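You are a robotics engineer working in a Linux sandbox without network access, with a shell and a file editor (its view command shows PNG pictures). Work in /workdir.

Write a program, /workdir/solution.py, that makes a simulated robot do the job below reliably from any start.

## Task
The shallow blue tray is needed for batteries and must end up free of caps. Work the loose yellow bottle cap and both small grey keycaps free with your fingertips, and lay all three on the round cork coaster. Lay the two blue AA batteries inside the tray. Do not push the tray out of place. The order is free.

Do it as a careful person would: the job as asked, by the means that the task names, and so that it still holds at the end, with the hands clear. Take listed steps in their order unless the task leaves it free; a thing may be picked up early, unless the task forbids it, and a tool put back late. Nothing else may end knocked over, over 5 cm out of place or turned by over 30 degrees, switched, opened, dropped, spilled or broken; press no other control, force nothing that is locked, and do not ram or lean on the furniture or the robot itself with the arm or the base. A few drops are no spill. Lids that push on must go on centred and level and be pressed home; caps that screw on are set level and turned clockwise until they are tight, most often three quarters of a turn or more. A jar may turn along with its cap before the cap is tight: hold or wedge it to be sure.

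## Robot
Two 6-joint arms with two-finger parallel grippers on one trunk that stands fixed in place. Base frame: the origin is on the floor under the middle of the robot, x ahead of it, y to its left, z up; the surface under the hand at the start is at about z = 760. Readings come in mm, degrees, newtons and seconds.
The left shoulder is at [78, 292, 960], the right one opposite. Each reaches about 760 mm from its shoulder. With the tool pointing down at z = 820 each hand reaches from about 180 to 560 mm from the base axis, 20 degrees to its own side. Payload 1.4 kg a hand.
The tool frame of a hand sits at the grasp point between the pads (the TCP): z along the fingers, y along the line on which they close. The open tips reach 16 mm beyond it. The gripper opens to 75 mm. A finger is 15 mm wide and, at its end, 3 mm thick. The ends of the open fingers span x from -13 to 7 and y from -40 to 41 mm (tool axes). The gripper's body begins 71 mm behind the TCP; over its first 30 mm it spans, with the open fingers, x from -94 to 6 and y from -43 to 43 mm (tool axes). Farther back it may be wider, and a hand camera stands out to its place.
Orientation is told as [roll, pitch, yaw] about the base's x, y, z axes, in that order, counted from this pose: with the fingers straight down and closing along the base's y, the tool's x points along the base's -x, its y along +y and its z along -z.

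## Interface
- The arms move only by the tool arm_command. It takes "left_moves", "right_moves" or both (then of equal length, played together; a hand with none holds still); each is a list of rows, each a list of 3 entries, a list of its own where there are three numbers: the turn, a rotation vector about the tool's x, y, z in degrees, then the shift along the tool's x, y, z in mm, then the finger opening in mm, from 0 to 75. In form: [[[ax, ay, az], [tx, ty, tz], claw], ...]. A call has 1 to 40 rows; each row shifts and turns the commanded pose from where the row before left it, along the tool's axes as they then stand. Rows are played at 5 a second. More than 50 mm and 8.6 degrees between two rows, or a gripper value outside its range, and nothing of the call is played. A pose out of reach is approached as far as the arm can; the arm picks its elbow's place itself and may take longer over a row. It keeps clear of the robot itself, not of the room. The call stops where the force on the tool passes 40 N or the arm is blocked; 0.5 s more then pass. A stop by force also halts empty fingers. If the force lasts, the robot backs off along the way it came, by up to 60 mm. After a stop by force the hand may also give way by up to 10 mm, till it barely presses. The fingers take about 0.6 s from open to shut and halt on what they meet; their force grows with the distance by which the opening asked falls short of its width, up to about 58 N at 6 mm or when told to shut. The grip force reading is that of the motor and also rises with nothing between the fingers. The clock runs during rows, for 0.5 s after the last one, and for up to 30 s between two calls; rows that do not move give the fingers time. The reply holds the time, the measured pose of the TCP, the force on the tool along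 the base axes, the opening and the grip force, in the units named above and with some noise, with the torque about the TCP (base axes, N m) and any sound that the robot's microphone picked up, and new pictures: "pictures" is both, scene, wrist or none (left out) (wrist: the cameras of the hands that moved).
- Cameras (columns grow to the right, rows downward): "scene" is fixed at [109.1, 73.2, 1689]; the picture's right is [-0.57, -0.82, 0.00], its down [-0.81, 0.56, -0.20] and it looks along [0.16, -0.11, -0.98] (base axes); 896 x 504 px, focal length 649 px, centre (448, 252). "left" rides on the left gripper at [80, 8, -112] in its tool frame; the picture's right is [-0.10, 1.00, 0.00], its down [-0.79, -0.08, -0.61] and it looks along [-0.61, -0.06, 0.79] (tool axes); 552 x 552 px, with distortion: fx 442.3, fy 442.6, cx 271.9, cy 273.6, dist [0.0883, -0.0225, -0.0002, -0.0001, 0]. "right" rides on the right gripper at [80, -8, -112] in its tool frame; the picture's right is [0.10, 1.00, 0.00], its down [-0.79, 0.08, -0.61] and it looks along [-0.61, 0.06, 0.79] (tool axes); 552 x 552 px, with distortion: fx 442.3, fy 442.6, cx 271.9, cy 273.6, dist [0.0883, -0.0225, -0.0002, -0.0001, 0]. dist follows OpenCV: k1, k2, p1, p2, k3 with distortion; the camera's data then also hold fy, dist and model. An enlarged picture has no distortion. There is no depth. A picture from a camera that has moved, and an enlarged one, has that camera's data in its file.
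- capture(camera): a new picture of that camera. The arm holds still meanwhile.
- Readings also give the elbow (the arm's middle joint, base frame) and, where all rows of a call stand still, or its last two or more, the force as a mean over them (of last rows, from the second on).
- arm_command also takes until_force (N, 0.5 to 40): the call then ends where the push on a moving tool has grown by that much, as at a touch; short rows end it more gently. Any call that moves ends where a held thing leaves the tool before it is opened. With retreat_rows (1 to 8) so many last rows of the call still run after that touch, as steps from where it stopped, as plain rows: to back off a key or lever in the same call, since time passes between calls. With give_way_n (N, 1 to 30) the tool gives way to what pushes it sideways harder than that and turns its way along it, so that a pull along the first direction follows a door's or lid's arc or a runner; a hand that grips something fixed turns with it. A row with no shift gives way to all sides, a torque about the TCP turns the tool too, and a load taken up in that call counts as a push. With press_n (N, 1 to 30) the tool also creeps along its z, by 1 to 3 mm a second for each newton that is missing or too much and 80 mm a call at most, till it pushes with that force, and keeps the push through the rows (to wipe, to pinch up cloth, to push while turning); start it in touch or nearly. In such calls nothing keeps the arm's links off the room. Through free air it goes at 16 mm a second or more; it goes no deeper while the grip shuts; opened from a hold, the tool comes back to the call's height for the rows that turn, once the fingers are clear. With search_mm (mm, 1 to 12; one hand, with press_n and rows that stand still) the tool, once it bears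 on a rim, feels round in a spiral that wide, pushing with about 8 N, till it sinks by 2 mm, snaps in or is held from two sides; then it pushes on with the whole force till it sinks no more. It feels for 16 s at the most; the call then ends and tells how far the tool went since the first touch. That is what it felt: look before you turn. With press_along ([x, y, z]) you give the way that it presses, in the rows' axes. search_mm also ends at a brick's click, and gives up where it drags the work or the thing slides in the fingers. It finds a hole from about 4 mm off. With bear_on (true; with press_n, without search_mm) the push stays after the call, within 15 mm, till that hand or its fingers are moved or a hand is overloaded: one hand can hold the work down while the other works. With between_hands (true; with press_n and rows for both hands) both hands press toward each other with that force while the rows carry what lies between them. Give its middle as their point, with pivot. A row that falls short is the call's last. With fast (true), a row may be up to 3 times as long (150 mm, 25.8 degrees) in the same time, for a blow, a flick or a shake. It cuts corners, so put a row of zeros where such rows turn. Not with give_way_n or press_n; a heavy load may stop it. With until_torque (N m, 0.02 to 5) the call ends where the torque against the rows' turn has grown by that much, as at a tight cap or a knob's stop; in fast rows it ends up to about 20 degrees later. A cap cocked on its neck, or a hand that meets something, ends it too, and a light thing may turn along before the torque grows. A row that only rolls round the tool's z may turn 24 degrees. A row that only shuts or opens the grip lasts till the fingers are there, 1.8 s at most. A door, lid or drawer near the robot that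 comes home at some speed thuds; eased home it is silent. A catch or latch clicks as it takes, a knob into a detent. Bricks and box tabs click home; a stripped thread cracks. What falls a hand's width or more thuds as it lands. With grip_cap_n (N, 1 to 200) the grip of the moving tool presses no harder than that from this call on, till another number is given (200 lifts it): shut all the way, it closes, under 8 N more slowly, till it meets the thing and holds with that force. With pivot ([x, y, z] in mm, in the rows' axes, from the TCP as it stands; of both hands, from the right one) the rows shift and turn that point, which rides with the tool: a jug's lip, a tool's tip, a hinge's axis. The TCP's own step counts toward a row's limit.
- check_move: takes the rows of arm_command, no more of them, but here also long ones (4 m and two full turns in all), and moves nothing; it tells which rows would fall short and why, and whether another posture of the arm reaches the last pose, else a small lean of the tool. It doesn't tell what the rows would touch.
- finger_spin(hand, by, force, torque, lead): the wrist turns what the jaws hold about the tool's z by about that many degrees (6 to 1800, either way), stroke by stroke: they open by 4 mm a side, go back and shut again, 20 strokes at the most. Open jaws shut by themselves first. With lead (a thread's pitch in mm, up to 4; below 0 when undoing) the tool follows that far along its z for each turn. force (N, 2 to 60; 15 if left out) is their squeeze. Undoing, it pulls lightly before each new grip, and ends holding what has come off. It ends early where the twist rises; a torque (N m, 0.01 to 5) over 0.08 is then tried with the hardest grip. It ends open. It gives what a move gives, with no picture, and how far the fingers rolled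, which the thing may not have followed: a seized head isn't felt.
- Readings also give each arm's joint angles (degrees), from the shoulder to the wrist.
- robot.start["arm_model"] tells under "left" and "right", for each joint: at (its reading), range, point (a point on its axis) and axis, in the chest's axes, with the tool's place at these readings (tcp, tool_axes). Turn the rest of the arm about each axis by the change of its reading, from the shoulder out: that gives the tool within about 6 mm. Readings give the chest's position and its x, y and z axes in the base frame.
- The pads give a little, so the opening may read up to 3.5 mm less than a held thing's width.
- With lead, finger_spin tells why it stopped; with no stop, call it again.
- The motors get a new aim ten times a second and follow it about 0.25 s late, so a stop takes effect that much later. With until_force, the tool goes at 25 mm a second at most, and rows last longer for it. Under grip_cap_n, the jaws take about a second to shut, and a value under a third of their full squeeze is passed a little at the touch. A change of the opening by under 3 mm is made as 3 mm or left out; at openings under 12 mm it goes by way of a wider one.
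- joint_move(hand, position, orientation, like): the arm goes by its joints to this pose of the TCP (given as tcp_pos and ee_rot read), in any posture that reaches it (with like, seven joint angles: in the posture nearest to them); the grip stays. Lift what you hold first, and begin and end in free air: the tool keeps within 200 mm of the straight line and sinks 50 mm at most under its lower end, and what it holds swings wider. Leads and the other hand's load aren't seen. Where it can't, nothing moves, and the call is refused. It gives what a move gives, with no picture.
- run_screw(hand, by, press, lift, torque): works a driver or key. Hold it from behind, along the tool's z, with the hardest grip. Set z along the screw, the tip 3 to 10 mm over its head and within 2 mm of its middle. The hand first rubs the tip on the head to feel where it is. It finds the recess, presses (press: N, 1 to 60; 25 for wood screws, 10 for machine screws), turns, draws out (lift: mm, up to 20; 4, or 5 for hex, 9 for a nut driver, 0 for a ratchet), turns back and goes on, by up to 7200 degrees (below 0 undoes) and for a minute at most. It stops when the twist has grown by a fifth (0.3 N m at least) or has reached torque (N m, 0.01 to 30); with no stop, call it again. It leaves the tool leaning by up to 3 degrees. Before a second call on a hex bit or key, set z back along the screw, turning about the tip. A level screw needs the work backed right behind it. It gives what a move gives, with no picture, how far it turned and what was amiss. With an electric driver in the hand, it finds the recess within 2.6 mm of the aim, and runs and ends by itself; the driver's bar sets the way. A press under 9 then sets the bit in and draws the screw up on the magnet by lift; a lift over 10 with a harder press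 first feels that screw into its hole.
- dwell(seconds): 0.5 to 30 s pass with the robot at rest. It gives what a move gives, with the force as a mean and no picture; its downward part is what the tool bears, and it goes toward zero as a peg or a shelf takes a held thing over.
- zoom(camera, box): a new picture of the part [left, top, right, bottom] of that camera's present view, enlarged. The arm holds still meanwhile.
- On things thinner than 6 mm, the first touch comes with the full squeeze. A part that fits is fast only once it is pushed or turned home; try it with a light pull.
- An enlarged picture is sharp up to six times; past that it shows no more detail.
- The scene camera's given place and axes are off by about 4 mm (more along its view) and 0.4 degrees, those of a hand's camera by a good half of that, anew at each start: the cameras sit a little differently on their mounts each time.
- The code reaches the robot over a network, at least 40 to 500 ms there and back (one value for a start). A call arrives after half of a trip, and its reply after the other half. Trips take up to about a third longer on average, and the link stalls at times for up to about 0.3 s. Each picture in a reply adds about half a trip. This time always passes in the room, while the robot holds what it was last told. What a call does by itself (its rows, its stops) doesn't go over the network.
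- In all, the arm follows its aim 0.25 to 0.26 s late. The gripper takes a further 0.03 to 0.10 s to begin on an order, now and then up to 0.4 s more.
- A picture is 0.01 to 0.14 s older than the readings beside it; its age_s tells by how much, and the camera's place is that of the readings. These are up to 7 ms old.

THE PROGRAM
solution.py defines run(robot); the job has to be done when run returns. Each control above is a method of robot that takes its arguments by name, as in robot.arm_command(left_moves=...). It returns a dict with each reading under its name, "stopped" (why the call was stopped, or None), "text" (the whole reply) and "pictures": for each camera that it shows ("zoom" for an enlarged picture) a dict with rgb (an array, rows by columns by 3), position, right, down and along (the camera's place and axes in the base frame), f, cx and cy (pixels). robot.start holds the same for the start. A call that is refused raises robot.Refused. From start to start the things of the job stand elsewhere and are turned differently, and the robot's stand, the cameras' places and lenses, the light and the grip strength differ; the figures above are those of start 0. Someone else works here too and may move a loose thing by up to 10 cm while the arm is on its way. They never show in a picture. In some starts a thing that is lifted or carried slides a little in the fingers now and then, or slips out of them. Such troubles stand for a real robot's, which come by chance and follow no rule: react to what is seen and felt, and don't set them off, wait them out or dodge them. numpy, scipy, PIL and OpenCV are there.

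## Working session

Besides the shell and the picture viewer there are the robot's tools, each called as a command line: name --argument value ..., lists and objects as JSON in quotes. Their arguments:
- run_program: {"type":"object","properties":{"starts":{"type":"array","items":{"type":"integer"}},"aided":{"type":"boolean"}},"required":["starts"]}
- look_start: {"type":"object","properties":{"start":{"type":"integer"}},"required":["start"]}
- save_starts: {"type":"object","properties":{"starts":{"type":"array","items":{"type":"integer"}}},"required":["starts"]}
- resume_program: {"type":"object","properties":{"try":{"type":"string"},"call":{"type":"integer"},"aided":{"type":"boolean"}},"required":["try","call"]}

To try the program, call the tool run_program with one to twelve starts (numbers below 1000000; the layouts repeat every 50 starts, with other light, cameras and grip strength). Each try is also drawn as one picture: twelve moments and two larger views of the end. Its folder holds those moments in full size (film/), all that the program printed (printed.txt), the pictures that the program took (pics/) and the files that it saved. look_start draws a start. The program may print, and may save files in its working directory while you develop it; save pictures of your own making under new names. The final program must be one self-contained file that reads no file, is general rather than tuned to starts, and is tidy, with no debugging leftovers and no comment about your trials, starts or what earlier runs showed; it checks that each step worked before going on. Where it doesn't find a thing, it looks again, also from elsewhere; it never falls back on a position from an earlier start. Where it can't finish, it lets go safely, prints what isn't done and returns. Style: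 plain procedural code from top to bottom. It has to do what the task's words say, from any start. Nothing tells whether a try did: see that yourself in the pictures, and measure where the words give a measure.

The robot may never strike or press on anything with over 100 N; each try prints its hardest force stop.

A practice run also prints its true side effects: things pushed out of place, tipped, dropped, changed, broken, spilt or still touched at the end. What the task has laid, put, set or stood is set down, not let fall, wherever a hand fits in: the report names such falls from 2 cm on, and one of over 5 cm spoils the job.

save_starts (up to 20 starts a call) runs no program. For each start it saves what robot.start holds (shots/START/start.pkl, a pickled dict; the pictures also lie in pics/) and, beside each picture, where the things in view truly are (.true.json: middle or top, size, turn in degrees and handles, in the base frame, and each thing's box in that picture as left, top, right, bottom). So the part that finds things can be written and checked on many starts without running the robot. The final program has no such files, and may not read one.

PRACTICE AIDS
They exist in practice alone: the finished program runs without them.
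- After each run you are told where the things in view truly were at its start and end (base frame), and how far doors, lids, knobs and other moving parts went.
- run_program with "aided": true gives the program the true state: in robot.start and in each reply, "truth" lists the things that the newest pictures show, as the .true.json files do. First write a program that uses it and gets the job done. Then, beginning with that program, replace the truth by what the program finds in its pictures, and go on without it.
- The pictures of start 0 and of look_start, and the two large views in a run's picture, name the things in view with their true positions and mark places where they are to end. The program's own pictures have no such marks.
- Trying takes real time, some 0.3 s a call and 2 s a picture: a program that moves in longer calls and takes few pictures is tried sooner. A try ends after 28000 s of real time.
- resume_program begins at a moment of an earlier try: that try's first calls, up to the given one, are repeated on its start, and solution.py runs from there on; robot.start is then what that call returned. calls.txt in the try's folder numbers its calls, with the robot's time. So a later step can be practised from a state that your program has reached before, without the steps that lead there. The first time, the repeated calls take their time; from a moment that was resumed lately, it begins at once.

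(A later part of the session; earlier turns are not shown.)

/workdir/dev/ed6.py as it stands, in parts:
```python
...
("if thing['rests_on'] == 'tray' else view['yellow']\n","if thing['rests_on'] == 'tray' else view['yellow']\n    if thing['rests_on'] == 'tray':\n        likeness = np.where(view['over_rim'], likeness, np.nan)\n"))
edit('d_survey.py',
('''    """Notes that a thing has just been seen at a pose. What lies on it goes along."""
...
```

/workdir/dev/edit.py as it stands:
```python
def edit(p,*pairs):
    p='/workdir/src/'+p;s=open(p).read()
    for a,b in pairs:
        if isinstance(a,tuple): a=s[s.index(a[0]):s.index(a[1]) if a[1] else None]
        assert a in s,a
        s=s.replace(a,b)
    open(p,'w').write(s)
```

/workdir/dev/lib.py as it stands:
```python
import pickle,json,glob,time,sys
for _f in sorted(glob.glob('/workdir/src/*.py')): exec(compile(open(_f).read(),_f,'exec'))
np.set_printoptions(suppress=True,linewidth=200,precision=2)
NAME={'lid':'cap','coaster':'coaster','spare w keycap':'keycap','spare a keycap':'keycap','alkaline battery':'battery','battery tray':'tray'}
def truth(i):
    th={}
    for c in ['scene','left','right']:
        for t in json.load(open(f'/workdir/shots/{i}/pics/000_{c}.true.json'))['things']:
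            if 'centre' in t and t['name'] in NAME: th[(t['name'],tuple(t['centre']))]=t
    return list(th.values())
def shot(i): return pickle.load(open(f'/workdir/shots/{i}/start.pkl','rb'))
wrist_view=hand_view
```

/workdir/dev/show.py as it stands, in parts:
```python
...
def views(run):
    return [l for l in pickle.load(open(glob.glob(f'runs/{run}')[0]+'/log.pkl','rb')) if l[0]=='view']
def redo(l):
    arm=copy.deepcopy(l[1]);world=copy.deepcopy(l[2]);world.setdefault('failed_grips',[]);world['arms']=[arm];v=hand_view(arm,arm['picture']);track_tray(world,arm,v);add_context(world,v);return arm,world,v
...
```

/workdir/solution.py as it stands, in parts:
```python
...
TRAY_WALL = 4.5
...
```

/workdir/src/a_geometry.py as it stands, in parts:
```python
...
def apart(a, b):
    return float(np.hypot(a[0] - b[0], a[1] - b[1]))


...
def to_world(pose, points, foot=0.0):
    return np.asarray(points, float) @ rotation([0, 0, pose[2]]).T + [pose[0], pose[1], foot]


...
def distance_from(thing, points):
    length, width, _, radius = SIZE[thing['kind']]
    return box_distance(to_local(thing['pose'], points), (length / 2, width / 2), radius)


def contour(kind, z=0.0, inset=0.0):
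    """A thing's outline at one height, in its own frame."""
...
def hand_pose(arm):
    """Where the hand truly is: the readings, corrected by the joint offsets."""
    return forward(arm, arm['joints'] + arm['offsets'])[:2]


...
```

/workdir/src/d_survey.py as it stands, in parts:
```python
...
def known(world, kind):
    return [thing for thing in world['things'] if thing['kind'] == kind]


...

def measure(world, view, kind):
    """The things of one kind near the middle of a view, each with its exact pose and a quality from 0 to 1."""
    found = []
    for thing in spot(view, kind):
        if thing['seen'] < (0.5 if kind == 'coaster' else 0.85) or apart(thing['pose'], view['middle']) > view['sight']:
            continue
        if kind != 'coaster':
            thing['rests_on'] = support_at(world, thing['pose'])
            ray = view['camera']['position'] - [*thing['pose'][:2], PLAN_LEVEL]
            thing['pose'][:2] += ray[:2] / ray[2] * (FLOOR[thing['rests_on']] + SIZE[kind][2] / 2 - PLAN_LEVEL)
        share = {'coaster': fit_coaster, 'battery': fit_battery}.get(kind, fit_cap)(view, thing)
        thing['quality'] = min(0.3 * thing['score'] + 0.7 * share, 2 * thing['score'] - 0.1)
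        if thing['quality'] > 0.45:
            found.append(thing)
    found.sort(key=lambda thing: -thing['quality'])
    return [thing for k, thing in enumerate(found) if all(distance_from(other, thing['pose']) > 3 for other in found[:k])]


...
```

```bash
cd /workdir; cat src/e_plan.py src/f_job.py
```

```text
# ---------------------------------------------------------------- planning

@lru_cache(maxsize=64)
def finger_ends(opening):
    return np.vstack([finger_points(opening, side, np.linspace(16, -12, 9), 5) for side in (-1, 1)])


def fingers_at(pose, opening):
    return pose[0] + finger_ends(opening) @ pose[1].T


def tip_height(pose, opening):
    return fingers_at(pose, opening)[:, 2].min()


def clearance(world, points, but=None):
    """How far points stay from the tray's walls and from the things that lie about."""
    least = np.inf
    for thing in world['things']:
        if thing is but or thing['kind'] == 'coaster':
            continue
        beside, top = distance_from(thing, points), FLOOR[thing['rests_on']] + SIZE[thing['kind']][2]
        if thing['kind'] == 'tray':
            beside = np.abs(beside + TRAY_WALL / 2) - TRAY_WALL / 2
        least = min(least, np.maximum(beside, points[:, 2] - top).min())
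    return least


def grip_pose(thing, axes, opening):
    """The hand's pose with a thing between the fingers and their tips just clear of what it rests on."""
    position = np.r_[thing['pose'][:2], 0.0] - axes @ GRIP_POINT
    tips = FLOOR[thing['rests_on']] + TIP_GAP + 2.0 * (thing['kind'] == 'cap')
    return raised((position, axes), tips - tip_height((position, axes), opening))


def grips(world, thing):
    """Ways to put the open fingers round a thing. The roomy and upright ones have the most merit."""
    kind = thing['kind']
    step = {'cap': 10, 'keycap': 90, 'battery': 180}[kind]
    gaps = (4.5, 5.5, 6.0) if kind == 'keycap' else (3.0, 4.0, 5.0, 6.0)
    ways = []
    for yaw, lean, roll, gap in product(thing['pose'][2] + np.arange(0, 360, step), LEANS, rolls(kind), gaps):
        opening = TOP_WIDTH[kind] + 2 * gap
        pose = grip_pose(thing, tool_axes(yaw, lean, roll), opening)
        room = min(gap, clearance(world, fingers_at(pose, opening), but=thing))
        if room > -1:
            merit = room - 0.03 * lean - 0.15 * abs(roll) - sum(alike(pose, other) for other in world['failed_grips'])
            ways.append({'pose': pose, 'yaw': yaw, 'lean': lean, 'opening': opening, 'room': room, 'merit': merit})
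    return ways


def adjusted(world, thing, grip):
    """A grip's pose for where the thing now lies, or None if that calls for a new plan."""
    pose = grip_pose(thing, grip['pose'][1], grip['opening'])
    roomy = clearance(world, fingers_at(pose, grip['opening']), but=thing) > min(grip['room'], 4.0) - 1.5
    return pose if roomy and apart(pose[0], grip['pose'][0]) < 22 and turned(thing, grip['yaw']) < 7 else None


def rolls(kind):
    """A battery may be held rolled about its own axis, which lets the arm reach farther out and nearer in."""
    return (0, -8, 8, -15, 15, -22, 22) if kind == 'battery' else (0,)


def make_load(thing, pose, lean):
    """A thing as the fingers hold it, with its hull in the tool's frame."""
    kind = thing['kind']
    foot = min(FLOOR[thing['rests_on']], tip_height(pose, SIZE[kind][1]) - 1.5)
    hull = (to_world(thing['pose'], solid(kind), foot) - pose[0]) @ pose[1]
    hull[:, 1] -= hull[:, 1].mean()
    return {'kind': kind, 'hull': hull, 'lean': lean, 'taken_at': pose}


def berths(world, kind):
    """Places on the coaster or in the tray, each with a merit. Those near the edge leave room for the other things."""
    goal = known(world, GOAL[kind])[0]
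    if goal['kind'] == 'coaster':
        places = [(23 * np.cos(angle), 23 * np.sin(angle), 0.0) for angle in np.radians(np.arange(0, 360, 60))]
    else:
        places = [(x, y, -0.1 * abs(x) - 0.05 * abs(abs(y) - 22)) for x in (-15, 0, 15) for y in (-30, -22, 0, 22, 30)]
    return [(to_world(goal['pose'], [x, y, 0]), merit) for x, y, merit in places]


def plan_laying(robot, world, arm, load, favoured=None):
    """The best way to let go of a load, level as it was taken up, or None if the arm reaches none."""
    kind = load['kind']
    opening = SIZE[kind][1] + 2 * RELEASE_GAP
    goal = known(world, GOAL[kind])[0]
    usual = goal['pose'][2] if kind == 'battery' else bearing(arm, goal['pose'])
    hand = hand_pose(arm)[0]
    ways = []
    for (place, merit), turn, roll in product(berths(world, kind), range(-180, 180, 15), rolls(kind)):
        axes = tool_axes(usual + turn, load['lean'], roll)
        hull = load['hull'] @ axes.T
        pose = np.r_[place[:2] - hull[:, :2].mean(axis=0), FLOOR[goal['kind']] - hull[:, 2].min()], axes
        pose = raised(pose, max(0.5, FLOOR[goal['kind']] + TIP_GAP - tip_height(pose, opening)))
        spacing = clearance(world, pose[0] + hull)
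        room = min(spacing, clearance(world, fingers_at(pose, opening)))
        merit += min(room, AMPLE_ROOM) - 0.5 * max(0.0, 10 - spacing) - 0.1 * abs(roll) - 0.015 * abs(wrapped(turn, 180))
        merit -= 0.005 * (apart(pose[0], hand) - apart(goal['pose'], hand))
        if room > 0.5:
            merit += 2.0 * (favoured is not None and alike(pose, favoured))
            ways.append({'pose': pose, 'merit': merit})
    return best_reached(robot, arm, ways, CARRY)


def plan_taking(robot, world, thing):
    """An arm and a grip with which a thing can be both taken and laid where it belongs, or None."""
    ways = grips(world, thing)
    for arm in world['arms'][::-1] if thing['kind'] == 'battery' else world['arms']:
        best, best_merit = None, -np.inf
        for lean in LEANS:
            worthwhile = [way for way in ways if way['lean'] == lean and way['merit'] + AMPLE_ROOM - 0.3 > best_merit]
            grip = best_reached(robot, arm, worthwhile, APPROACH)
            laying = grip and plan_laying(robot, world, arm, make_load(thing, grip['pose'], lean))
            if laying and grip['merit'] + laying['merit'] > best_merit:
                best, best_merit = grip, grip['merit'] + laying['merit']
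        if best:
            return dict(best, arm=arm)
    return None
# ---------------------------------------------------------------- the job

def holds(arm):
    return arm['load'] is not None and arm['width'] > 5


def line_up(robot, world, thing, grip):
    """Brings the open fingers over a thing by sight. Gives the pose in which to grip, or None if it is not there."""
    arm = grip['arm']
    make_way(robot, world, arm)
    rise(robot, arm, 45.0)
    arm['opening'] = grip['opening']
    move(robot, arm, raised(grip['pose'], APPROACH))
    look(robot, world, arm)
    pose = adjusted(world, thing, grip)
    if not thing['just_seen'] or pose is None:
        return None
    midway = (APPROACH + HOVER) / 2
    move(robot, arm, raised(pose, midway), SLOW)
    for height in (HOVER, midway):
        move(robot, arm, raised(pose, height), SLOW)
        look(robot, world, arm)
        if thing['just_seen']:
            return adjusted(world, thing, dict(grip, pose=pose))
    return None


def take(robot, world, thing, grip):
    """Picks a thing up and tells whether the fingers hold it."""
    arm = grip['arm']
    pose = line_up(robot, world, thing, grip)
    if pose is None:
        thing['checked'] = thing['just_seen']
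        return False
    thing['checked'] = False
    if lower(robot, arm, pose, 9.0 if thing['rests_on'] == 'desk' else 0.0) < 4:
        set_fingers(robot, arm, 0.0)
        if 0.45 * SIZE[thing['kind']][1] < arm['width'] < grip['opening'] - 2:
            arm['load'] = make_load(thing, hand_pose(arm), grip['lean'])
            forget(world, thing)
            move(robot, arm, raised(hand_pose(arm), CARRY), SLOW)
            return holds(arm)
        set_fingers(robot, arm, grip['opening'])
    rise(robot, arm, 35.0)
    return False


def release(robot, world, arm):
    """Opens the fingers a little and draws them straight up. The thing is taken to lie where they were."""
    kind = arm['load']['kind']
    position, axes = hand_pose(arm)
    place = position + axes @ arm['load']['hull'].mean(axis=0)
    pose = np.r_[place[:2], np.degrees(np.arctan2(-axes[0, 1], axes[1, 1]))]
    set_fingers(robot, arm, max(arm['width'], SIZE[kind][1]) + 2 * RELEASE_GAP)
    arm['load'] = None
    world['things'].append({'kind': kind, 'pose': pose, 'rests_on': support_at(world, pose), 'checked': False})
    rise(robot, arm, 35.0)


def lay(robot, world, arm):
    """Carries the load low to where it belongs, looks again and sets it down. Tells whether it did."""
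    kind = GOAL[arm['load']['kind']]
    over = None
    for _ in range(8):
        laying = holds(arm) and search(robot, world, kind) and plan_laying(robot, world, arm, arm['load'], over)
        if not laying or not holds(arm):
            return False
        pose, goal = laying['pose'], known(world, kind)[0]
        if over is None or not alike(pose, over):
            over = raised(pose, CARRY)
            move(robot, arm, over, STEADY)
            look(robot, world, arm)
            if goal['just_seen']:
                continue
        elif lower(robot, arm, pose) < 8 and holds(arm):
            release(robot, world, arm)
            return True
        else:
            arm['load']['hull'][:, 0] += 3.0 * np.sign(arm['load']['hull'][:, 0] - arm['load']['hull'][:, 0].mean())
        if holds(arm):
            inspect(robot, world, goal)
        over = None
    return False


def let_go(robot, world, arm):
    """Empties a hand: what it still holds goes back where it was taken from."""
    if holds(arm):
        pose = arm['load']['taken_at']
        rise(robot, arm, CARRY)
        move(robot, arm, raised(pose, CARRY), STEADY)
        lower(robot, arm, pose)
    if holds(arm):
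        release(robot, world, arm)
    elif arm['load']:
        world['last_place'][arm['load']['kind']] = hand_pose(arm)[0][:2]
        arm['load'] = None
        rise(robot, arm, 35.0)


def take_stock(robot, world):
    """Looks at every thing that was touched or doubted since it was last seen, and searches for the missing ones."""
    for kind in ('tray', 'coaster', 'cap', 'keycap', 'battery'):
        for thing in known(world, kind):
            if not thing['checked']:
                inspect(robot, world, thing)
        search(robot, world, kind)


def next_task(robot, world):
    """The next thing to move, with a grip for it: the tray is emptied before it is filled."""
    waiting = [thing for kind in ('cap', 'keycap', 'battery') for thing in known(world, kind)
               if known(world, GOAL[kind]) and not is_home(world, thing)]
    for thing in waiting:
        grip = plan_taking(robot, world, thing)
        if grip:
            return thing, grip
    return None, None


def unfinished(world):
    counts = {kind: COUNT[kind] - sum(is_home(world, thing) for thing in known(world, kind)) for kind in GOAL}
    return [f'{count} {kind} not brought to the {GOAL[kind]}' for kind, count in counts.items() if count]


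def do_job(robot, world):
    for arm in world['arms']:
        park(robot, arm)
    if not all(gauge(robot, world, arm) for arm in world['arms'][::-1]):
        return
    reviewed = False
    for _ in range(30):
        take_stock(robot, world)
        thing, grip = next_task(robot, world)
        if thing is None and reviewed:
            return
        reviewed = thing is None
        if reviewed:
            for other in world['things']:
                other['checked'] = other['just_seen']
        elif not (take(robot, world, thing, grip) and lay(robot, world, grip['arm'])):
            world['failed_grips'].append(grip['pose'])
            let_go(robot, world, grip['arm'])


def run(robot):
    world = {'arms': [make_arm(robot.start, name) for name in ('left', 'right')], 'things': [], 'refuted': [],
             'failed_grips': [], 'last_place': {}}
    try:
        do_job(robot, world)
    except robot.Refused as refusal:
        print('A call was refused:', refusal)
    for arm in world['arms']:
        let_go(robot, world, arm)
        park(robot, arm)
    problems = unfinished(world)
    print('Not done: ' + '; '.join(problems) if problems else 'Done.')
```

```bash
cd /workdir; cat dev/show.py; cat dev/hook.py | head -120; cat dev/fault.py; cat dev/build.sh; ls dev; ls runs | tail -20
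```

```text
exec(open('dev/lib.py').read())
import copy,os;ROUGH=os.environ.get('R')
# usage: show.py run:view ... ; redraws the survey of these views
def views(run):
    return [l for l in pickle.load(open(glob.glob(f'runs/{run}')[0]+'/log.pkl','rb')) if l[0]=='view']
def redo(l):
    arm=copy.deepcopy(l[1]);world=copy.deepcopy(l[2]);world.setdefault('failed_grips',[]);world['arms']=[arm];v=hand_view(arm,arm['picture']);track_tray(world,arm,v);add_context(world,v);return arm,world,v
if __name__=='__main__':
    o=[];C={}
    for a in sys.argv[1:]:
        run,k=a.split(':');C.setdefault(run,None);C[run]=C[run] or views(run);arm,world,v=redo(C[run][int(k)])
        im=np.clip(v['sharp']*1.1,0,255).astype(np.uint8)[:400].copy();im[cv2.Canny((v['clear'][:400]*255).astype(np.uint8),50,100)>0]=(90,90,255);txt=[]
        for kind in('coaster','battery','cap','keycap'):
            for t in measure(world,v,kind)+[dict(t,quality=0) for t in spot(v,kind) if apart(t['pose'],v['middle'])<40 and kind!='coaster' and ROUGH]:
                z=FLOOR[t.get('rests_on','desk')];P=to_world(t['pose'],solid(kind) if kind!='coaster' else contour(kind,6),z)
                cv2.polylines(im,[cv2.convexHull(project(v['camera'],P).round().astype(np.int32))],True,(255,0,0) if t['quality']>.6 else (255,255,255),1)
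                txt.append(f"{kind[:3]}{np.round(t['pose']).astype(int).tolist()} q{t['quality']:.2f} s{t['score']:.2f} a{t['alone']:.2f} v{t['seen']:.2f}")
        cv2.putText(im,a[-12:],(5,395),0,.5,(255,255,255),1);o.append(im);print(a,'; '.join(txt))
    while len(o)%3:o.append(o[0]*0)
    cv2.imwrite('dev/v.png',np.vstack([np.hstack(o[k:k+3]) for k in range(0,len(o),3)])[:,:,::-1])


# ================= development hook
import pickle as _pk, copy as _cp, traceback as _tb
_L=[];_T=[];_S={'n':0}
np.set_printoptions(suppress=True,linewidth=200,precision=1)
def _say(*a): _T.append(' '.join(str(x) for x in a))
def _brief(w): return ' '.join(f"{t['kind'][:3]}{np.round(t['pose']).astype(int).tolist()}{'*' if t.get('just_seen') else '' if t.get('checked') else '?'}" for t in w['things']).replace(', ',',')
def _wrap(name,fn):
    f=globals()[name]
    globals()[name]=lambda *a,**k: fn(f,*a,**k)
def _play(f,robot,arm,rows,**k):
    class R:
        def arm_command(self,**kw):
            r=robot.arm_command(**kw);_S['r']=r;_S['n']+=1;return r
    ok=f(R(),arm,rows,**k);r=_S['r']
    if not ok:_say('   !!',r['stopped'],r['text'][-300:].replace('\n',' | '))
    snd=[l for l in r['text'].split('\n') if 'sound' in l.lower() or 'thud' in l.lower()]
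    if snd:_say('   sound',snd)
    return ok
_wrap('play',_play)
def _move(f,robot,arm,pose,*a,**k):
    q0=arm['joints'];ok=f(robot,arm,pose,*a,**k);p=hand_pose(arm);r=_S['r']
    _say(f"  {_S['n']} t{r['time']:.0f} move",arm['name'][0],pose[0],'err',p[0]-pose[0],'F',r[arm['name']+'_contact_force'],'w',arm['width'])
    _L.append(('move',arm['name'],pose,q0,arm['joints'],arm['aim'],arm['sag'],arm['offsets'],r[arm['name']+'_contact_force']))
    return ok
_wrap('move',_move)
def _tt(f,world,arm,view):
    _L.append(('view',_cp.deepcopy(arm),_cp.deepcopy({k:v for k,v in world.items() if k!='arms'}),_S['r'].get('truth'),_S['n']));_S['v']=sum(l[0]=='view' for l in _L)-1
    return f(world,arm,view)
_wrap('track_tray',_tt)
def _look(f,robot,world,arm,*a,**k):
    g=f(robot,world,arm,*a,**k);t=known(world,'tray')
    _say(f" V{_S['v']}",arm['name'][0],'G' if g else '-',_brief(world));return g
_wrap('look',_look)
def _step(name):
    def g(f,*a,**k):
        d=[x for x in a if isinstance(x,str)]+[f"{x['kind']}" for x in a if isinstance(x,dict) and 'kind' in x]+[f"{x['arm']['name']} yaw {wrapped(x['yaw']):.0f} lean {x['lean']}{'r%.0f'%np.degrees(np.arcsin(x['pose'][1][2,1])) if abs(x['pose'][1][2,1])>.05 else ''} open {x['opening']:.1f} merit {x['merit']:.1f}" for x in a if isinstance(x,dict) and 'merit' in x]
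        _say('>',name,*d);r=f(*a,**k);_say('<',name,r if not isinstance(r,list) else np.round(r).tolist());return r
    _wrap(name,g)
for _n in('take','lay','let_go','leads','inspect'):_step(_n)
def _sf(f,robot,arm,o):
    p=hand_pose(arm)[0];f(robot,arm,o);h=hand_pose(arm);_say('  fingers',round(o,1),'->',arm['width'],_S['r'][arm['name']+'_grip_force'],'shift',h[0]-p,'tips %.1f'%(tip_height(h,arm['width'])-DESK))
_wrap('set_fingers',_sf)
def _sv(f,arms,pic):
    _L.append(('scene',_cp.deepcopy(arms),pic));return f(arms,pic)
_wrap('scene_view',_sv)
def _run(f,robot):
    try:f(robot)
    except Exception:
        _say(_tb.format_exc());print(_tb.format_exc()[-600:])
    _pk.dump(_L,open('log.pkl','wb'));open('dev.txt','w').write('\n'.join(_T)+'\n')
_wrap('run',_run)

def _fault(f,robot,arm,rows,**k):
    rng=_S.setdefault('rng',np.random.default_rng(int(abs(np.sum(robot.start['left_tcp_pos']))*10)))
    load=arm['load']
    if load and arm['opening']==0 and arm['width']>5 and len(rows)>=4 and np.linalg.norm(rows[0][1])>3 and _S.get('drops',0)<5 and rng.random()<(.45 if np.linalg.norm(rows[0][1])>9 else .08):
        _S['drops']=_S.get('drops',0)+1;n=int(rng.integers(2,len(rows)));w=arm['width']+14
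        part=[list(r) for r in rows[:n]];part[-2][2]=part[-1][2]=w;z=[0.,0.,0.]
        _say('   !! DROP',load['kind'],n,len(rows));f(robot,arm,part+[[z,z,w]]*3+[[z,z,0.]]*6);arm['aim']=arm['joints'];return False
    return f(robot,arm,rows,**k)
_wrap('play',_fault)
cd /workdir
python - "$1" <<'P'
import sys,glob
s='\n\n\n'.join(open(f).read().strip('\n') for f in sorted(glob.glob('src/*.py')))+'\n'
if sys.argv[1]!='final': s+=open('dev/hook.py').read()
open('solution.py','w').write(s)
P
D.pkl
M.npy
a10.py
a2.py
a3.py
a4.py
a5.py
a6.py
a7.py
a8.py
a9.py
base.py
base2.py
build.sh
c1.py
c2.py
c3.py
c4.py
c5.py
c6.py
e1.py
e2.py
e3.py
ed1.py
ed2.py
ed3.py
ed4.py
ed5.py
ed6.py
edit.py
ev.py
fault.py
hook.py
j1.py
j2.py
kin.py
lib.py
list.py
list2.py
o1.txt
o2.txt
p1.pkl
p1.py
p2.py
p3.py
p4.py
p5.py
rows.pkl
s1.png
s2.png
sheet.py
show.py
sl.py
sm.py
src_v1
t1.py
t10.py
t2.py
t3.py
t4.py
t5.py
t6.py
t7.py
t8.py
t9.py
tr.py
u1.py
u10.py
u11.py
u2.pkl
u2.py
u3.py
u4.py
u5.py
u6.py
u7.pkl
u7.py
u8.py
u9.py
v.png
vis0.py
vis1.py
x1.py
x2.py
x3.py
x4.py
015_start17
015_start18
016_start19
016_start20
016_start21
016_start22
016_start23
016_start24
016_start25
016_start26
016_start27
016_start28
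017_start22
018_start22
019_start29
019_start30
019_start31
019_start32
9a
9b
```

```bash
cd /workdir; export OMP_NUM_THREADS=1 OPENBLAS_NUM_THREADS=1; cat dev/lib.py; cat dev/edit.py; cat dev/sm.py; cat > dev/k1.py <<'E'
exec(open('dev/show.py').read().split("if __name__")[0])
# all in-tray keycap finds in a set of runs: distance of rim from the tray's outer edge, quality, and the count per view
rows=[]
for r in sorted(glob.glob('runs/'+sys.argv[1])):
    V=views(r.split('/')[1])
    for k,l in enumerate(V):
        if not known(l[2],'tray') or not l[1]['gauged']: continue
        if apart(known(l[2],'tray')[0]['pose'],hand_pose(l[1])[0])>110: continue
        arm,world,v=redo(l)
        if not known(world,'tray'): continue
        tray=known(world,'tray')[0]
        for t in measure(world,v,'keycap'):
            if t['rests_on']!='tray': continue
            rim=to_world(t['pose'],contour('keycap'))
            d=distance_from(tray,rim).max()
            kn=min([apart(t['pose'],o['pose']) for o in known(world,'keycap')]+[99])
            rows.append((r[-11:],k,d,t['quality'],t['score'],t['alone'],kn))
pickle.dump(rows,open('dev/k1_%s.pkl'%sys.argv[2],'wb'))
for x in rows:
    if x[2]>-4.5 or x[6]>8: print(x[0],x[1],' '.join('%.2f'%y for y in x[2:]))
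print(len(rows))
E
(timeout 550 python dev/k1.py '019*' a > dev/o1.txt 2>&1 &); timeout 550 python dev/k1.py '016_start2[0-5]' b > dev/o2.txt 2>&1; sleep 20; cat dev/o1.txt dev/o2.txt
```

```text
import pickle,json,glob,time,sys
for _f in sorted(glob.glob('/workdir/src/*.py')): exec(compile(open(_f).read(),_f,'exec'))
np.set_printoptions(suppress=True,linewidth=200,precision=2)
NAME={'lid':'cap','coaster':'coaster','spare w keycap':'keycap','spare a keycap':'keycap','alkaline battery':'battery','battery tray':'tray'}
def truth(i):
    th={}
    for c in ['scene','left','right']:
        for t in json.load(open(f'/workdir/shots/{i}/pics/000_{c}.true.json'))['things']:
            if 'centre' in t and t['name'] in NAME: th[(t['name'],tuple(t['centre']))]=t
    return list(th.values())
def shot(i): return pickle.load(open(f'/workdir/shots/{i}/start.pkl','rb'))
wrist_view=hand_view
def edit(p,*pairs):
    p='/workdir/src/'+p;s=open(p).read()
    for a,b in pairs:
        if isinstance(a,tuple): a=s[s.index(a[0]):s.index(a[1]) if a[1] else None]
        assert a in s,a
        s=s.replace(a,b)
    open(p,'w').write(s)
import sys,glob,re,pickle,numpy as np
for run in [r for a in sys.argv[1:] for r in sorted(glob.glob('/workdir/runs/'+a))]:
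    o=[];v=0;w=None
    for l in open(run+'/dev.txt'):
        if l.startswith(' V'): v=int(l.split()[0][1:])
        elif l.startswith('> take'): p=l.split();o.append(f"| {p[2][:3]}{p[3][0]}{p[7]}")
        elif l.startswith('< take False'): o.append(f'X@{v}')
        elif l.startswith('< lay False'): o.append(f'LAYX@{v}')
        elif ' move ' in l: w=l.split()[-1]
        elif l.startswith('  fingers'): p=l.split();o.append(('g' if p[1]=='0.0' else 'r')+f"{p[3] if p[1]=='0.0' else w}/{p[-1]}")
        elif l.startswith('> inspect'): o.append('i')
        elif l.startswith('> leads') and v>10: o.append('L'+l.split()[2][:3])
        elif '!!' in l: o.append(f'STOP@{v}({l[5:60].strip()})')
        elif 'Traceback' in l: o.append('CRASH')
        elif l.startswith('   sound'): o.append('SOUND')
    last={};mv=[];seen={}
    for k,l in enumerate([l for l in pickle.load(open(run+'/log.pkl','rb')) if l[0]=='view']):
        for t in l[3] or []:
            if t['name'] in('lid','spare w keycap','spare a keycap','alkaline battery') and 'centre' in t and t['centre'][2]<775:
                c=np.array(t['centre']);S=seen.setdefault(t['name'].replace('spare ','').replace('alkaline ','')[:3],[])
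                if all(np.abs(c-p).max()>2.5 for _,p in S): S.append((k,c))
            if t['name'] in('battery tray','coaster') and 'centre' in t:
                c=np.array([*t['centre'][:2],t['yaw']]);n=t['name'][-4:]
                if n in last:
                    d=c-last[n];d[2]=(d[2]+90)%180-90
                    if np.abs(d).max()>1: mv.append(f"{n}@{k}{d.astype(int).tolist()}")
                last[n]=c
    mv+=[f"\n    {n}: "+' '.join(f'@{k}{c.astype(int).tolist()}'.replace(' ','') for k,c in S) for n,S in seen.items() if len(S)>(4 if n=='bat' else 2)]
    if '-q' in sys.argv: o=[]
    print(run.split('/')[-1].replace('_start',':'),f'V{v}',*o,*mv)
019_start29 2 -13.08 0.94 0.81 1.00 99.00
019_start29 2 -13.53 0.92 0.80 1.00 99.00
019_start29 5 -13.62 0.96 0.85 1.00 99.00
019_start29 5 -12.65 0.94 0.78 1.00 99.00
019_start29 6 11.42 0.48 0.49 0.91 83.11
019_start29 18 14.09 0.48 0.64 0.88 88.00
019_start29 31 -11.89 0.89 0.68 1.00 99.00
019_start29 33 1.43 0.76 0.51 0.53 12.11
019_start29 38 0.97 0.82 0.52 0.54 15.01
019_start29 41 0.90 0.86 0.54 0.49 12.73
019_start29 42 -10.31 0.85 0.63 0.98 99.00
019_start29 43 -15.04 0.91 0.70 1.00 41.50
019_start29 44 -15.64 0.90 0.68 1.00 40.77
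019_start29 45 -16.15 0.91 0.71 1.00 40.49
019_start29 46 -15.71 0.89 0.64 1.00 99.00
019_start29 49 -14.85 0.90 0.66 1.00 99.00
019_start30 2 -12.99 0.97 0.89 1.00 99.00
019_start30 2 -13.59 0.95 0.85 1.00 99.00
019_start30 5 -13.67 0.94 0.81 0.99 99.00
019_start30 5 -12.36 0.94 0.80 1.00 99.00
019_start30 6 13.02 0.46 0.50 0.94 84.71
019_start30 31 4.45 0.51 0.40 0.84 99.00
019_start31 2 -13.10 0.96 0.86 1.00 99.00
019_start31 2 -13.65 0.94 0.80 1.00 99.00
019_start31 5 -13.79 0.96 0.87 1.00 99.00
019_start31 5 -13.00 0.94 0.80 1.00 99.00
019_start31 6 11.40 0.45 0.53 0.94 82.39
019_start31 23 9.28 0.51 0.31 0.55 41.12
019_start31 28 2.68 0.48 0.38 0.86 99.00
019_start31 29 4.49 0.59 0.55 0.90 99.00
019_start31 37 5.01 0.48 0.39 0.85 99.00
019_start31 38 4.65 0.57 0.52 0.90 99.00
019_start32 2 -13.01 0.96 0.88 1.00 99.00
019_start32 2 -13.74 0.93 0.84 1.00 99.00
019_start32 5 -14.01 0.96 0.86 1.00 99.00
019_start32 5 -12.72 0.95 0.84 1.00 99.00
019_start32 6 11.49 0.51 0.53 0.92 82.65
019_start32 25 -14.87 0.90 0.68 1.00 99.00
019_start32 50 5.24 0.53 0.43 0.84 95.65
019_start32 53 6.34 0.71 0.47 0.41 98.01
019_start32 57 7.18 0.51 0.41 0.85 90.78
019_start32 58 8.16 0.48 0.51 0.78 90.78
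019_start32 59 -22.77 0.55 0.38 0.17 94.39
019_start32 61 9.03 0.46 0.55 0.85 94.69
019_start32 62 -1.14 0.54 0.48 0.59 87.80
019_start32 63 4.96 0.50 0.47 0.82 86.39
019_start32 64 6.06 0.55 0.47 0.77 93.10
019_start32 64 7.70 0.54 0.32 0.69 95.97
019_start32 69 4.48 0.54 0.45 0.81 97.21
019_start32 70 6.65 0.52 0.49 0.71 94.39
019_start32 74 4.20 0.53 0.45 0.83 92.71
019_start32 75 6.38 0.58 0.53 0.75 93.61
019_start32 76 -14.23 0.70 0.63 0.79 87.80
019_start32 79 4.71 0.55 0.36 0.82 95.83
019_start32 81 -3.97 0.56 0.40 0.30 83.51
019_start32 84 -21.32 0.62 0.64 0.83 86.95
019_start32 85 6.41 0.53 0.55 0.84 77.02
019_start32 89 -9.81 0.60 0.66 0.80 91.00
121
016_start20 2 -13.14 0.96 0.86 1.00 99.00
016_start20 2 -13.24 0.93 0.84 1.00 99.00
016_start20 5 -13.60 0.95 0.84 0.99 99.00
016_start20 5 -12.64 0.93 0.75 0.99 99.00
016_start20 6 -2.61 0.53 0.46 0.53 15.12
016_start20 19 -16.12 0.76 0.66 1.00 42.56
016_start20 20 -16.15 0.76 0.68 1.00 42.54
016_start20 21 -15.95 0.88 0.61 1.00 42.83
016_start20 22 -16.13 0.82 0.65 1.00 42.50
016_start20 23 -15.96 0.89 0.63 1.00 99.00
016_start21 2 -13.12 0.96 0.85 1.00 99.00
016_start21 2 -13.56 0.93 0.82 1.00 99.00
016_start21 5 -14.21 0.95 0.85 1.00 99.00
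016_start21 5 -12.38 0.95 0.84 1.00 99.00
016_start21 6 -3.00 0.49 0.49 0.56 15.22
016_start22 2 -13.01 0.95 0.84 1.00 99.00
016_start22 2 -13.50 0.94 0.81 1.00 99.00
016_start22 5 -13.00 0.94 0.79 1.00 99.00
016_start22 5 -13.72 0.92 0.83 1.00 99.00
016_start22 6 -3.17 0.55 0.49 0.49 15.00
016_start22 51 0.43 0.54 0.55 0.85 99.00
016_start23 2 -13.02 0.97 0.91 1.00 99.00
016_start23 2 -13.71 0.96 0.87 1.00 99.00
016_start23 5 -13.86 0.95 0.82 0.99 99.00
016_start23 5 -12.85 0.94 0.80 1.00 99.00
016_start23 6 8.62 0.50 0.53 0.91 81.12
016_start23 14 14.21 0.50 0.56 0.77 87.70
016_start23 31 5.52 0.46 0.36 0.84 99.00
016_start24 2 -13.38 0.95 0.84 1.00 99.00
016_start24 2 -13.20 0.85 0.84 1.00 99.00
016_start24 2 7.84 0.72 0.46 0.55 99.00
016_start24 5 -12.78 0.94 0.79 1.00 99.00
016_start24 5 -14.02 0.92 0.84 1.00 99.00
016_start24 27 -12.63 0.51 0.50 0.89 99.00
016_start25 2 -12.32 0.95 0.83 1.00 99.00
016_start25 2 -17.13 0.94 0.79 0.98 99.00
016_start25 3 -13.03 0.90 0.85 1.00 99.00
016_start25 3 -13.89 0.89 0.76 1.00 99.00
016_start25 5 -13.83 0.95 0.84 1.00 99.00
016_start25 5 -12.66 0.93 0.78 0.99 99.00
108
```

```bash
cd /workdir; export OMP_NUM_THREADS=1 OPENBLAS_NUM_THREADS=1; cat > dev/ed7.py <<'E'
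exec(open('dev/edit.py').read())
edit('d_survey.py',
("def measure(world, view, kind):", '''def straddles_wall(world, thing):
    rim = to_world(thing['pose'], contour(thing['kind']))
    depths = [-distance_from(tray, rim) for tray in known(world, 'tray')]
    return any(depth.min() < TRAY_WALL / 2 < depth.max() for depth in depths)


def measure(world, view, kind):'''),
("        if thing['quality'] > 0.45:\n","        if thing['quality'] > 0.45 and not (kind == 'keycap' and straddles_wall(world, thing)):\n"))
E
python dev/ed7.py; python dev/show.py 019_start29:33 019_start29:38 019_start29:41 019_start32:53 019_start32:76 019_start32:84; bash dev/build.sh dev; cat dev/fault.py >> solution.py
```

```text
019_start29:33 key[518, -20, -3] q0.81 s0.63 a0.92 v1.00
019_start29:38 key[516, -20, -3] q0.79 s0.63 a0.95 v1.00
019_start29:41 key[517, -18, -3] q0.82 s0.61 a0.91 v1.00
019_start32:53 bat[420, -68, 16] q0.90 s0.78 a1.00 v1.00
019_start32:76 bat[435, -12, 6] q0.81 s0.74 a0.74 v1.00; bat[511, -17, -2] q0.69 s0.63 a0.84 v1.00; key[492, -9, 10] q0.70 s0.63 a0.79 v1.00; key[525, 75, 11] q0.70 s0.63 a0.89 v1.00
019_start32:84 bat[434, -14, -4] q0.87 s0.72 a0.69 v1.00; bat[499, -17, -1] q0.70 s0.52 a0.86 v1.00; key[499, -18, 5] q0.62 s0.64 a0.83 v1.00
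```

View /workdir/dev/v.png

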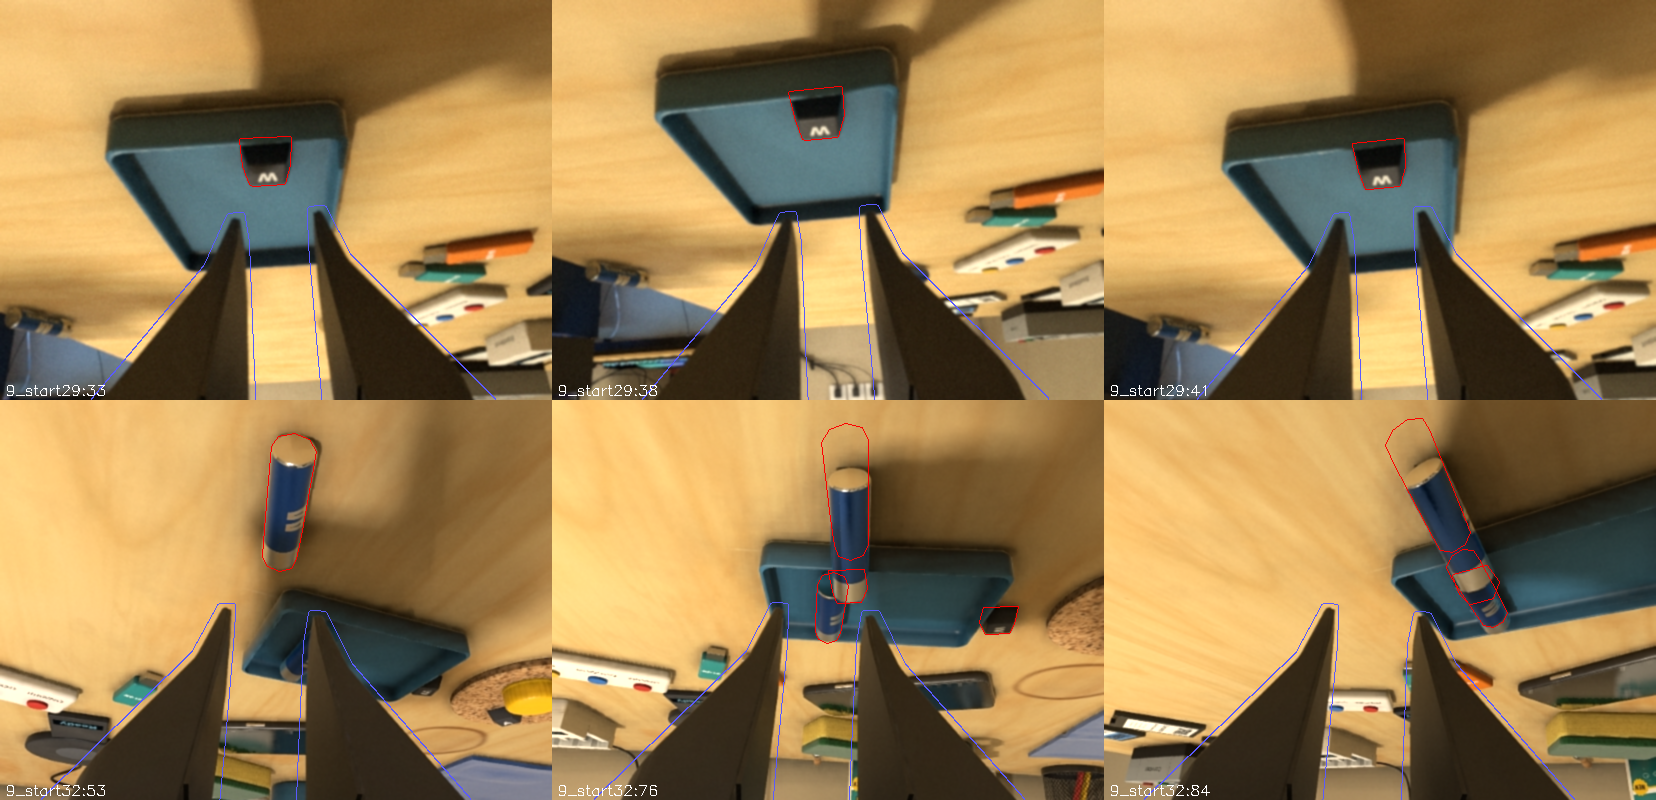

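run_program --starts '[29,32,33,34,35]' --aided true

```text
start 29: the program ran to its end; ended at 1908 s after 1057 calls; force stops 0; side effects: none; picture: runs/020_start29/film.png
truly, at the start (base frame, mm): lid middle [500.0, -75.0, 770.0], turned 180.0 degrees; coaster middle [456.0, 154.0, 763.0], turned -37.0 degrees; spare w keycap middle [515.0, -22.0, 768.0], turned 180.0 degrees; spare a keycap middle [485.0, -22.0, 768.0], turned 180.0 degrees; alkaline battery middle [561.0, -295.0, 767.0], turned -51.0 degrees; battery tray top [500.0, -50.0, 763.0], turned 180.0 degrees; alkaline battery middle [323.0, -216.0, 767.0], turned 108.0 degrees; battery tray middle [500.0, -50.0, 767.0], turned 180.0 degrees; teal memory stick middle [614.0, -160.0, 764.0], turned -108.0 degrees; remote dim key middle [632.0, -288.0, 771.0], slid to -0.0 (shut 0.0, open 2.0); light strip remote middle [640.0, -255.0, 765.0], turned 180.0 degrees; remote colour key middle [645.0, -257.0, 771.0], slid to -0.0 (shut 0.0, open 2.0); orange memory stick middle [622.0, -123.0, 764.0], turned -76.0 degrees; mobile phone middle [665.0, -13.0, 764.0], turned -156.0 degrees; remote power key middle [657.0, -227.0, 771.0], slid to -0.0 (shut 0.0, open 2.0)
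truly, at the end (base frame, mm): lid middle [378.0, -62.0, 776.0], turned -123.0 degrees; coaster middle [456.0, 154.0, 763.0], turned -37.0 degrees; spare w keycap middle [435.0, 147.0, 770.0], turned 154.0 degrees; spare a keycap middle [466.0, 136.0, 770.0], turned 164.0 degrees; alkaline battery middle [504.0, -25.0, 771.0], turned 0.0 degrees; battery tray top [500.0, -50.0, 763.0], turned 180.0 degrees; alkaline battery middle [498.0, -74.0, 771.0], turned -180.0 degrees; battery tray middle [500.0, -50.0, 767.0], turned 180.0 degrees
truly, parts that move: remote dim key slides from 0 (shut) to 2 (open) mm: -0 at the start, -0 to -0 on the way, -0 at the end; remote colour key slides from 0 (shut) to 2 (open) mm: -0 at the start, -0 to -0 on the way, -0 at the end; remote power key slides from 0 (shut) to 2 (open) mm: -0 at the start, -0 to -0 on the way, -0 at the end; spray bottle trigger turns from 0 (shut) to 20 (open) degrees: -0 at the start, -0 to -0 on the way, -0 at the end
Not done: 1 cap not brought to the coaster

start 32: the program ran to its end; ended at 763 s after 473 calls; force stops 0; side effects: none; picture: runs/020_start32/film.png
truly, at the start (base frame, mm): lid middle [500.0, -25.0, 770.0], turned 180.0 degrees; coaster middle [507.0, 143.0, 763.0], turned 165.0 degrees; spare w keycap middle [515.0, 28.0, 768.0], turned 180.0 degrees; spare a keycap middle [485.0, 28.0, 768.0], turned 180.0 degrees; alkaline battery middle [415.0, -73.0, 767.0], turned -167.0 degrees; battery tray top [500.0, 0.0, 763.0], turned 180.0 degrees; alkaline battery middle [383.0, -252.0, 767.0], turned -136.0 degrees; battery tray middle [500.0, 0.0, 767.0], turned 180.0 degrees; remote dim key middle [632.0, -238.0, 771.0], slid to -0.0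 (shut 0.0, open 2.0); teal memory stick middle [614.0, -110.0, 764.0], turned -108.0 degrees; mobile phone middle [665.0, 37.0, 764.0], turned -156.0 degrees; light strip remote middle [640.0, -205.0, 765.0], turned 180.0 degrees; remote colour key middle [645.0, -207.0, 771.0], slid to -0.0 (shut 0.0, open 2.0); orange memory stick middle [622.0, -73.0, 764.0], turned -76.0 degrees; remote power key middle [657.0, -177.0, 771.0], slid to -0.0 (shut 0.0, open 2.0)
truly, at the end (base frame, mm): lid middle [496.0, 122.0, 772.0], turned -140.0 degrees; coaster middle [507.0, 143.0, 763.0], turned 165.0 degrees; spare w keycap middle [510.0, 120.0, 792.0], turned -127.0 degrees; spare a keycap middle [504.0, 118.0, 783.0], turned 170.0 degrees; alkaline battery middle [499.0, 19.0, 771.0], turned -180.0 degrees; battery tray top [500.0, 0.0, 763.0], turned 180.0 degrees; alkaline battery middle [501.0, -22.0, 771.0], turned 180.0 degrees
truly, parts that move: remote dim key slides from 0 (shut) to 2 (open) mm: -0 at the start, -0 to -0 on the way, -0 at the end; remote colour key slides from 0 (shut) to 2 (open) mm: -0 at the start, -0 to -0 on the way, -0 at the end; remote power key slides from 0 (shut) to 2 (open) mm: -0 at the start, -0 to -0 on the way, -0 at the end
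Not done: 2 keycap not brought to the coaster

start 33: the program ran to its end; ended at 534 s after 297 calls; force stops 0; side effects: none; picture: runs/020_start33/film.png
truly, at the start (base frame, mm): lid middle [450.0, -75.0, 770.0], turned 180.0 degrees; coaster middle [439.0, 104.0, 763.0], turned 86.0 degrees; spare w keycap middle [465.0, -22.0, 768.0], turned 180.0 degrees; spare a keycap middle [435.0, -22.0, 768.0], turned 180.0 degrees; alkaline battery middle [485.0, -148.0, 767.0], turned -128.0 degrees; battery tray top [450.0, -50.0, 763.0], turned 180.0 degrees; alkaline battery middle [369.0, -348.0, 767.0], turned 162.0 degrees; remote dim key middle [582.0, -288.0, 771.0], slid to -0.0 (shut 0.0, open 2.0); remote colour key middle [595.0, -257.0, 771.0], slid to -0.0 (shut 0.0, open 2.0); light strip remote middle [590.0, -255.0, 765.0], turned 180.0 degrees; battery tray middle [450.0, -50.0, 767.0], turned 180.0 degrees; teal memory stick middle [564.0, -160.0, 764.0], turned -108.0 degrees; remote power key middle [607.0, -227.0, 771.0], slid to -0.0 (shut 0.0, open 2.0); orange memory stick middle [572.0, -123.0, 764.0], turned -76.0 degrees; spare drive middle [609.0, -543.0, 763.0], turned 22.0 degrees; mobile phone middle [615.0, -13.0, 764.0], turned -156.0 degrees
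truly, at the end (base frame, mm): lid middle [422.0, 86.0, 772.0], turned 172.0 degrees; coaster middle [439.0, 105.0, 763.0], turned 86.0 degrees; spare w keycap middle [457.0, 105.0, 770.0], turned 151.0 degrees; spare a keycap middle [428.0, 125.0, 770.0], turned -12.0 degrees; alkaline battery middle [456.0, -75.0, 771.0], turned 179.0 degrees; battery tray top [453.0, -52.0, 763.0], turned 179.0 degrees; alkaline battery middle [455.0, -29.0, 771.0], turned 179.0 degrees; battery tray middle [453.0, -52.0, 767.0], turned 179.0 degrees; remote dim key middle [582.0, -288.0, 771.0], slid to -0.0 (shut 0.0, open 2.0); light strip remote middle [590.0, -255.0, 765.0], turned 180.0 degrees; remote colour key middle [595.0, -257.0, 771.0], slid to -0.0 (shut 0.0, open 2.0); teal memory stick middle [564.0, -160.0, 764.0], turned -108.0 degrees; remote power key middle [607.0, -227.0, 771.0], slid to -0.0 (shut 0.0, open 2.0)
truly, parts that move: remote dim key slides from 0 (shut) to 2 (open) mm: -0 at the start, -0 to -0 on the way, -0 at the end; remote colour key slides from 0 (shut) to 2 (open) mm: -0 at the start, -0 to -0 on the way, -0 at the end; remote power key slides from 0 (shut) to 2 (open) mm: -0 at the start, -0 to -0 on the way, -0 at the end
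Done.

start 34: the program ran to its end; ended at 460 s after 258 calls; force stops 0; side effects: none; picture: runs/020_start34/film.png
truly, at the start (base frame, mm): lid middle [400.0, -75.0, 770.0], turned 180.0 degrees; coaster middle [342.0, 184.0, 763.0], turned 53.0 degrees; spare w keycap middle [415.0, -22.0, 768.0], turned 180.0 degrees; spare a keycap middle [385.0, -22.0, 768.0], turned 180.0 degrees; alkaline battery middle [423.0, -147.0, 767.0], turned -37.0 degrees; battery tray top [400.0, -50.0, 763.0], turned 180.0 degrees; alkaline battery middle [412.0, -327.0, 767.0], turned 83.0 degrees; battery tray middle [400.0, -50.0, 767.0], turned 180.0 degrees; mobile phone middle [565.0, -13.0, 764.0], turned -156.0 degrees; teal memory stick middle [514.0, -160.0, 764.0], turned -108.0 degrees; remote dim key middle [532.0, -288.0, 771.0], slid to -0.0 (shut 0.0, open 2.0); remote colour key middle [545.0, -257.0, 771.0], slid to -0.0 (shut 0.0, open 2.0); light strip remote middle [540.0, -255.0, 765.0], turned 180.0 degrees; orange memory stick middle [522.0, -123.0, 764.0], turned -76.0 degrees; remote power key middle [557.0, -226.0, 771.0], slid to -0.0 (shut 0.0, open 2.0); sponge middle [700.0, -45.0, 776.0]
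truly, at the end (base frame, mm): lid middle [356.0, 166.0, 772.0], turned -170.0 degrees; coaster middle [342.0, 184.0, 763.0], turned 53.0 degrees; spare w keycap middle [354.0, 208.0, 770.0], turned 96.0 degrees; spare a keycap middle [319.0, 185.0, 770.0], turned 156.0 degrees; alkaline battery middle [401.0, -31.0, 771.0], turned -1.0 degrees; battery tray top [400.0, -50.0, 763.0], turned 180.0 degrees; alkaline battery middle [400.0, -72.0, 771.0], turned 180.0 degrees; remote dim key middle [532.0, -288.0, 771.0], slid to -0.0 (shut 0.0, open 2.0); battery tray middle [400.0, -50.0, 767.0], turned 180.0 degrees; light strip remote middle [540.0, -255.0, 765.0], turned 180.0 degrees; remote colour key middle [545.0, -257.0, 771.0], slid to -0.0 (shut 0.0, open 2.0); teal memory stick middle [514.0, -160.0, 764.0], turned -108.0 degrees; remote power key middle [557.0, -226.0, 771.0], slid to -0.0 (shut 0.0, open 2.0); orange memory stick middle [522.0, -123.0, 764.0], turned -76.0 degrees
truly, parts that move: remote dim key slides from 0 (shut) to 2 (open) mm: -0 at the start, -0 to -0 on the way, -0 at the end; remote colour key slides from 0 (shut) to 2 (open) mm: -0 at the start, -0 to -0 on the way, -0 at the end; remote power key slides from 0 (shut) to 2 (open) mm: -0 at the start, -0 to -0 on the way, -0 at the end
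Done.

start 35: the program ran to its end; ended at 985 s after 529 calls; force stops 0; side effects: none; picture: runs/020_start35/film.png
truly, at the start (base frame, mm): lid middle [500.0, -75.0, 770.0], turned 180.0 degrees; coaster middle [475.0, 211.0, 763.0], turned -108.0 degrees; spare w keycap middle [515.0, -22.0, 768.0], turned 180.0 degrees; spare a keycap middle [485.0, -22.0, 768.0], turned 180.0 degrees; alkaline battery middle [474.0, -168.0, 767.0], turned 128.0 degrees; battery tray top [500.0, -50.0, 763.0], turned 180.0 degrees; alkaline battery middle [530.0, -319.0, 767.0], turned 70.0 degrees; battery tray middle [500.0, -50.0, 767.0], turned 180.0 degrees; teal memory stick middle [614.0, -160.0, 764.0], turned -108.0 degrees; remote dim key middle [632.0, -288.0, 771.0], slid to -0.0 (shut 0.0, open 2.0); orange memory stick middle [622.0, -123.0, 764.0], turned -76.0 degrees; light strip remote middle [640.0, -255.0, 765.0], turned 180.0 degrees; remote colour key middle [645.0, -257.0, 771.0], slid to -0.0 (shut 0.0, open 2.0); remote power key middle [657.0, -227.0, 771.0], slid to -0.0 (shut 0.0, open 2.0); mobile phone middle [665.0, -13.0, 764.0], turned -156.0 degrees
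truly, at the end (base frame, mm): lid middle [478.0, 187.0, 772.0], turned -113.0 degrees; coaster middle [475.0, 211.0, 763.0], turned -108.0 degrees; spare w keycap middle [486.0, 230.0, 770.0], turned 169.0 degrees; spare a keycap middle [478.0, 192.0, 783.0], turned 162.0 degrees; alkaline battery middle [498.0, -94.0, 771.0], turned 180.0 degrees; battery tray top [500.0, -50.0, 763.0], turned 180.0 degrees; alkaline battery middle [506.0, -9.0, 771.0], turned 0.0 degrees; battery tray middle [500.0, -50.0, 767.0], turned 180.0 degrees; remote dim key middle [632.0, -288.0, 771.0], slid to -0.0 (shut 0.0, open 2.0)
truly, parts that move: remote dim key slides from 0 (shut) to 2 (open) mm: -0 at the start, -0 to -0 on the way, -0 at the end; remote colour key slides from 0 (shut) to 2 (open) mm: -0 at the start, -0 to -0 on the way, -0 at the end; remote power key slides from 0 (shut) to 2 (open) mm: -0 at the start, -0 to -0 on the way, -0 at the end; spray bottle trigger turns from 0 (shut) to 20 (open) degrees: -0 at the start, -0 to -0 on the way, -0 at the end
Not done: 1 keycap not brought to the coaster
```

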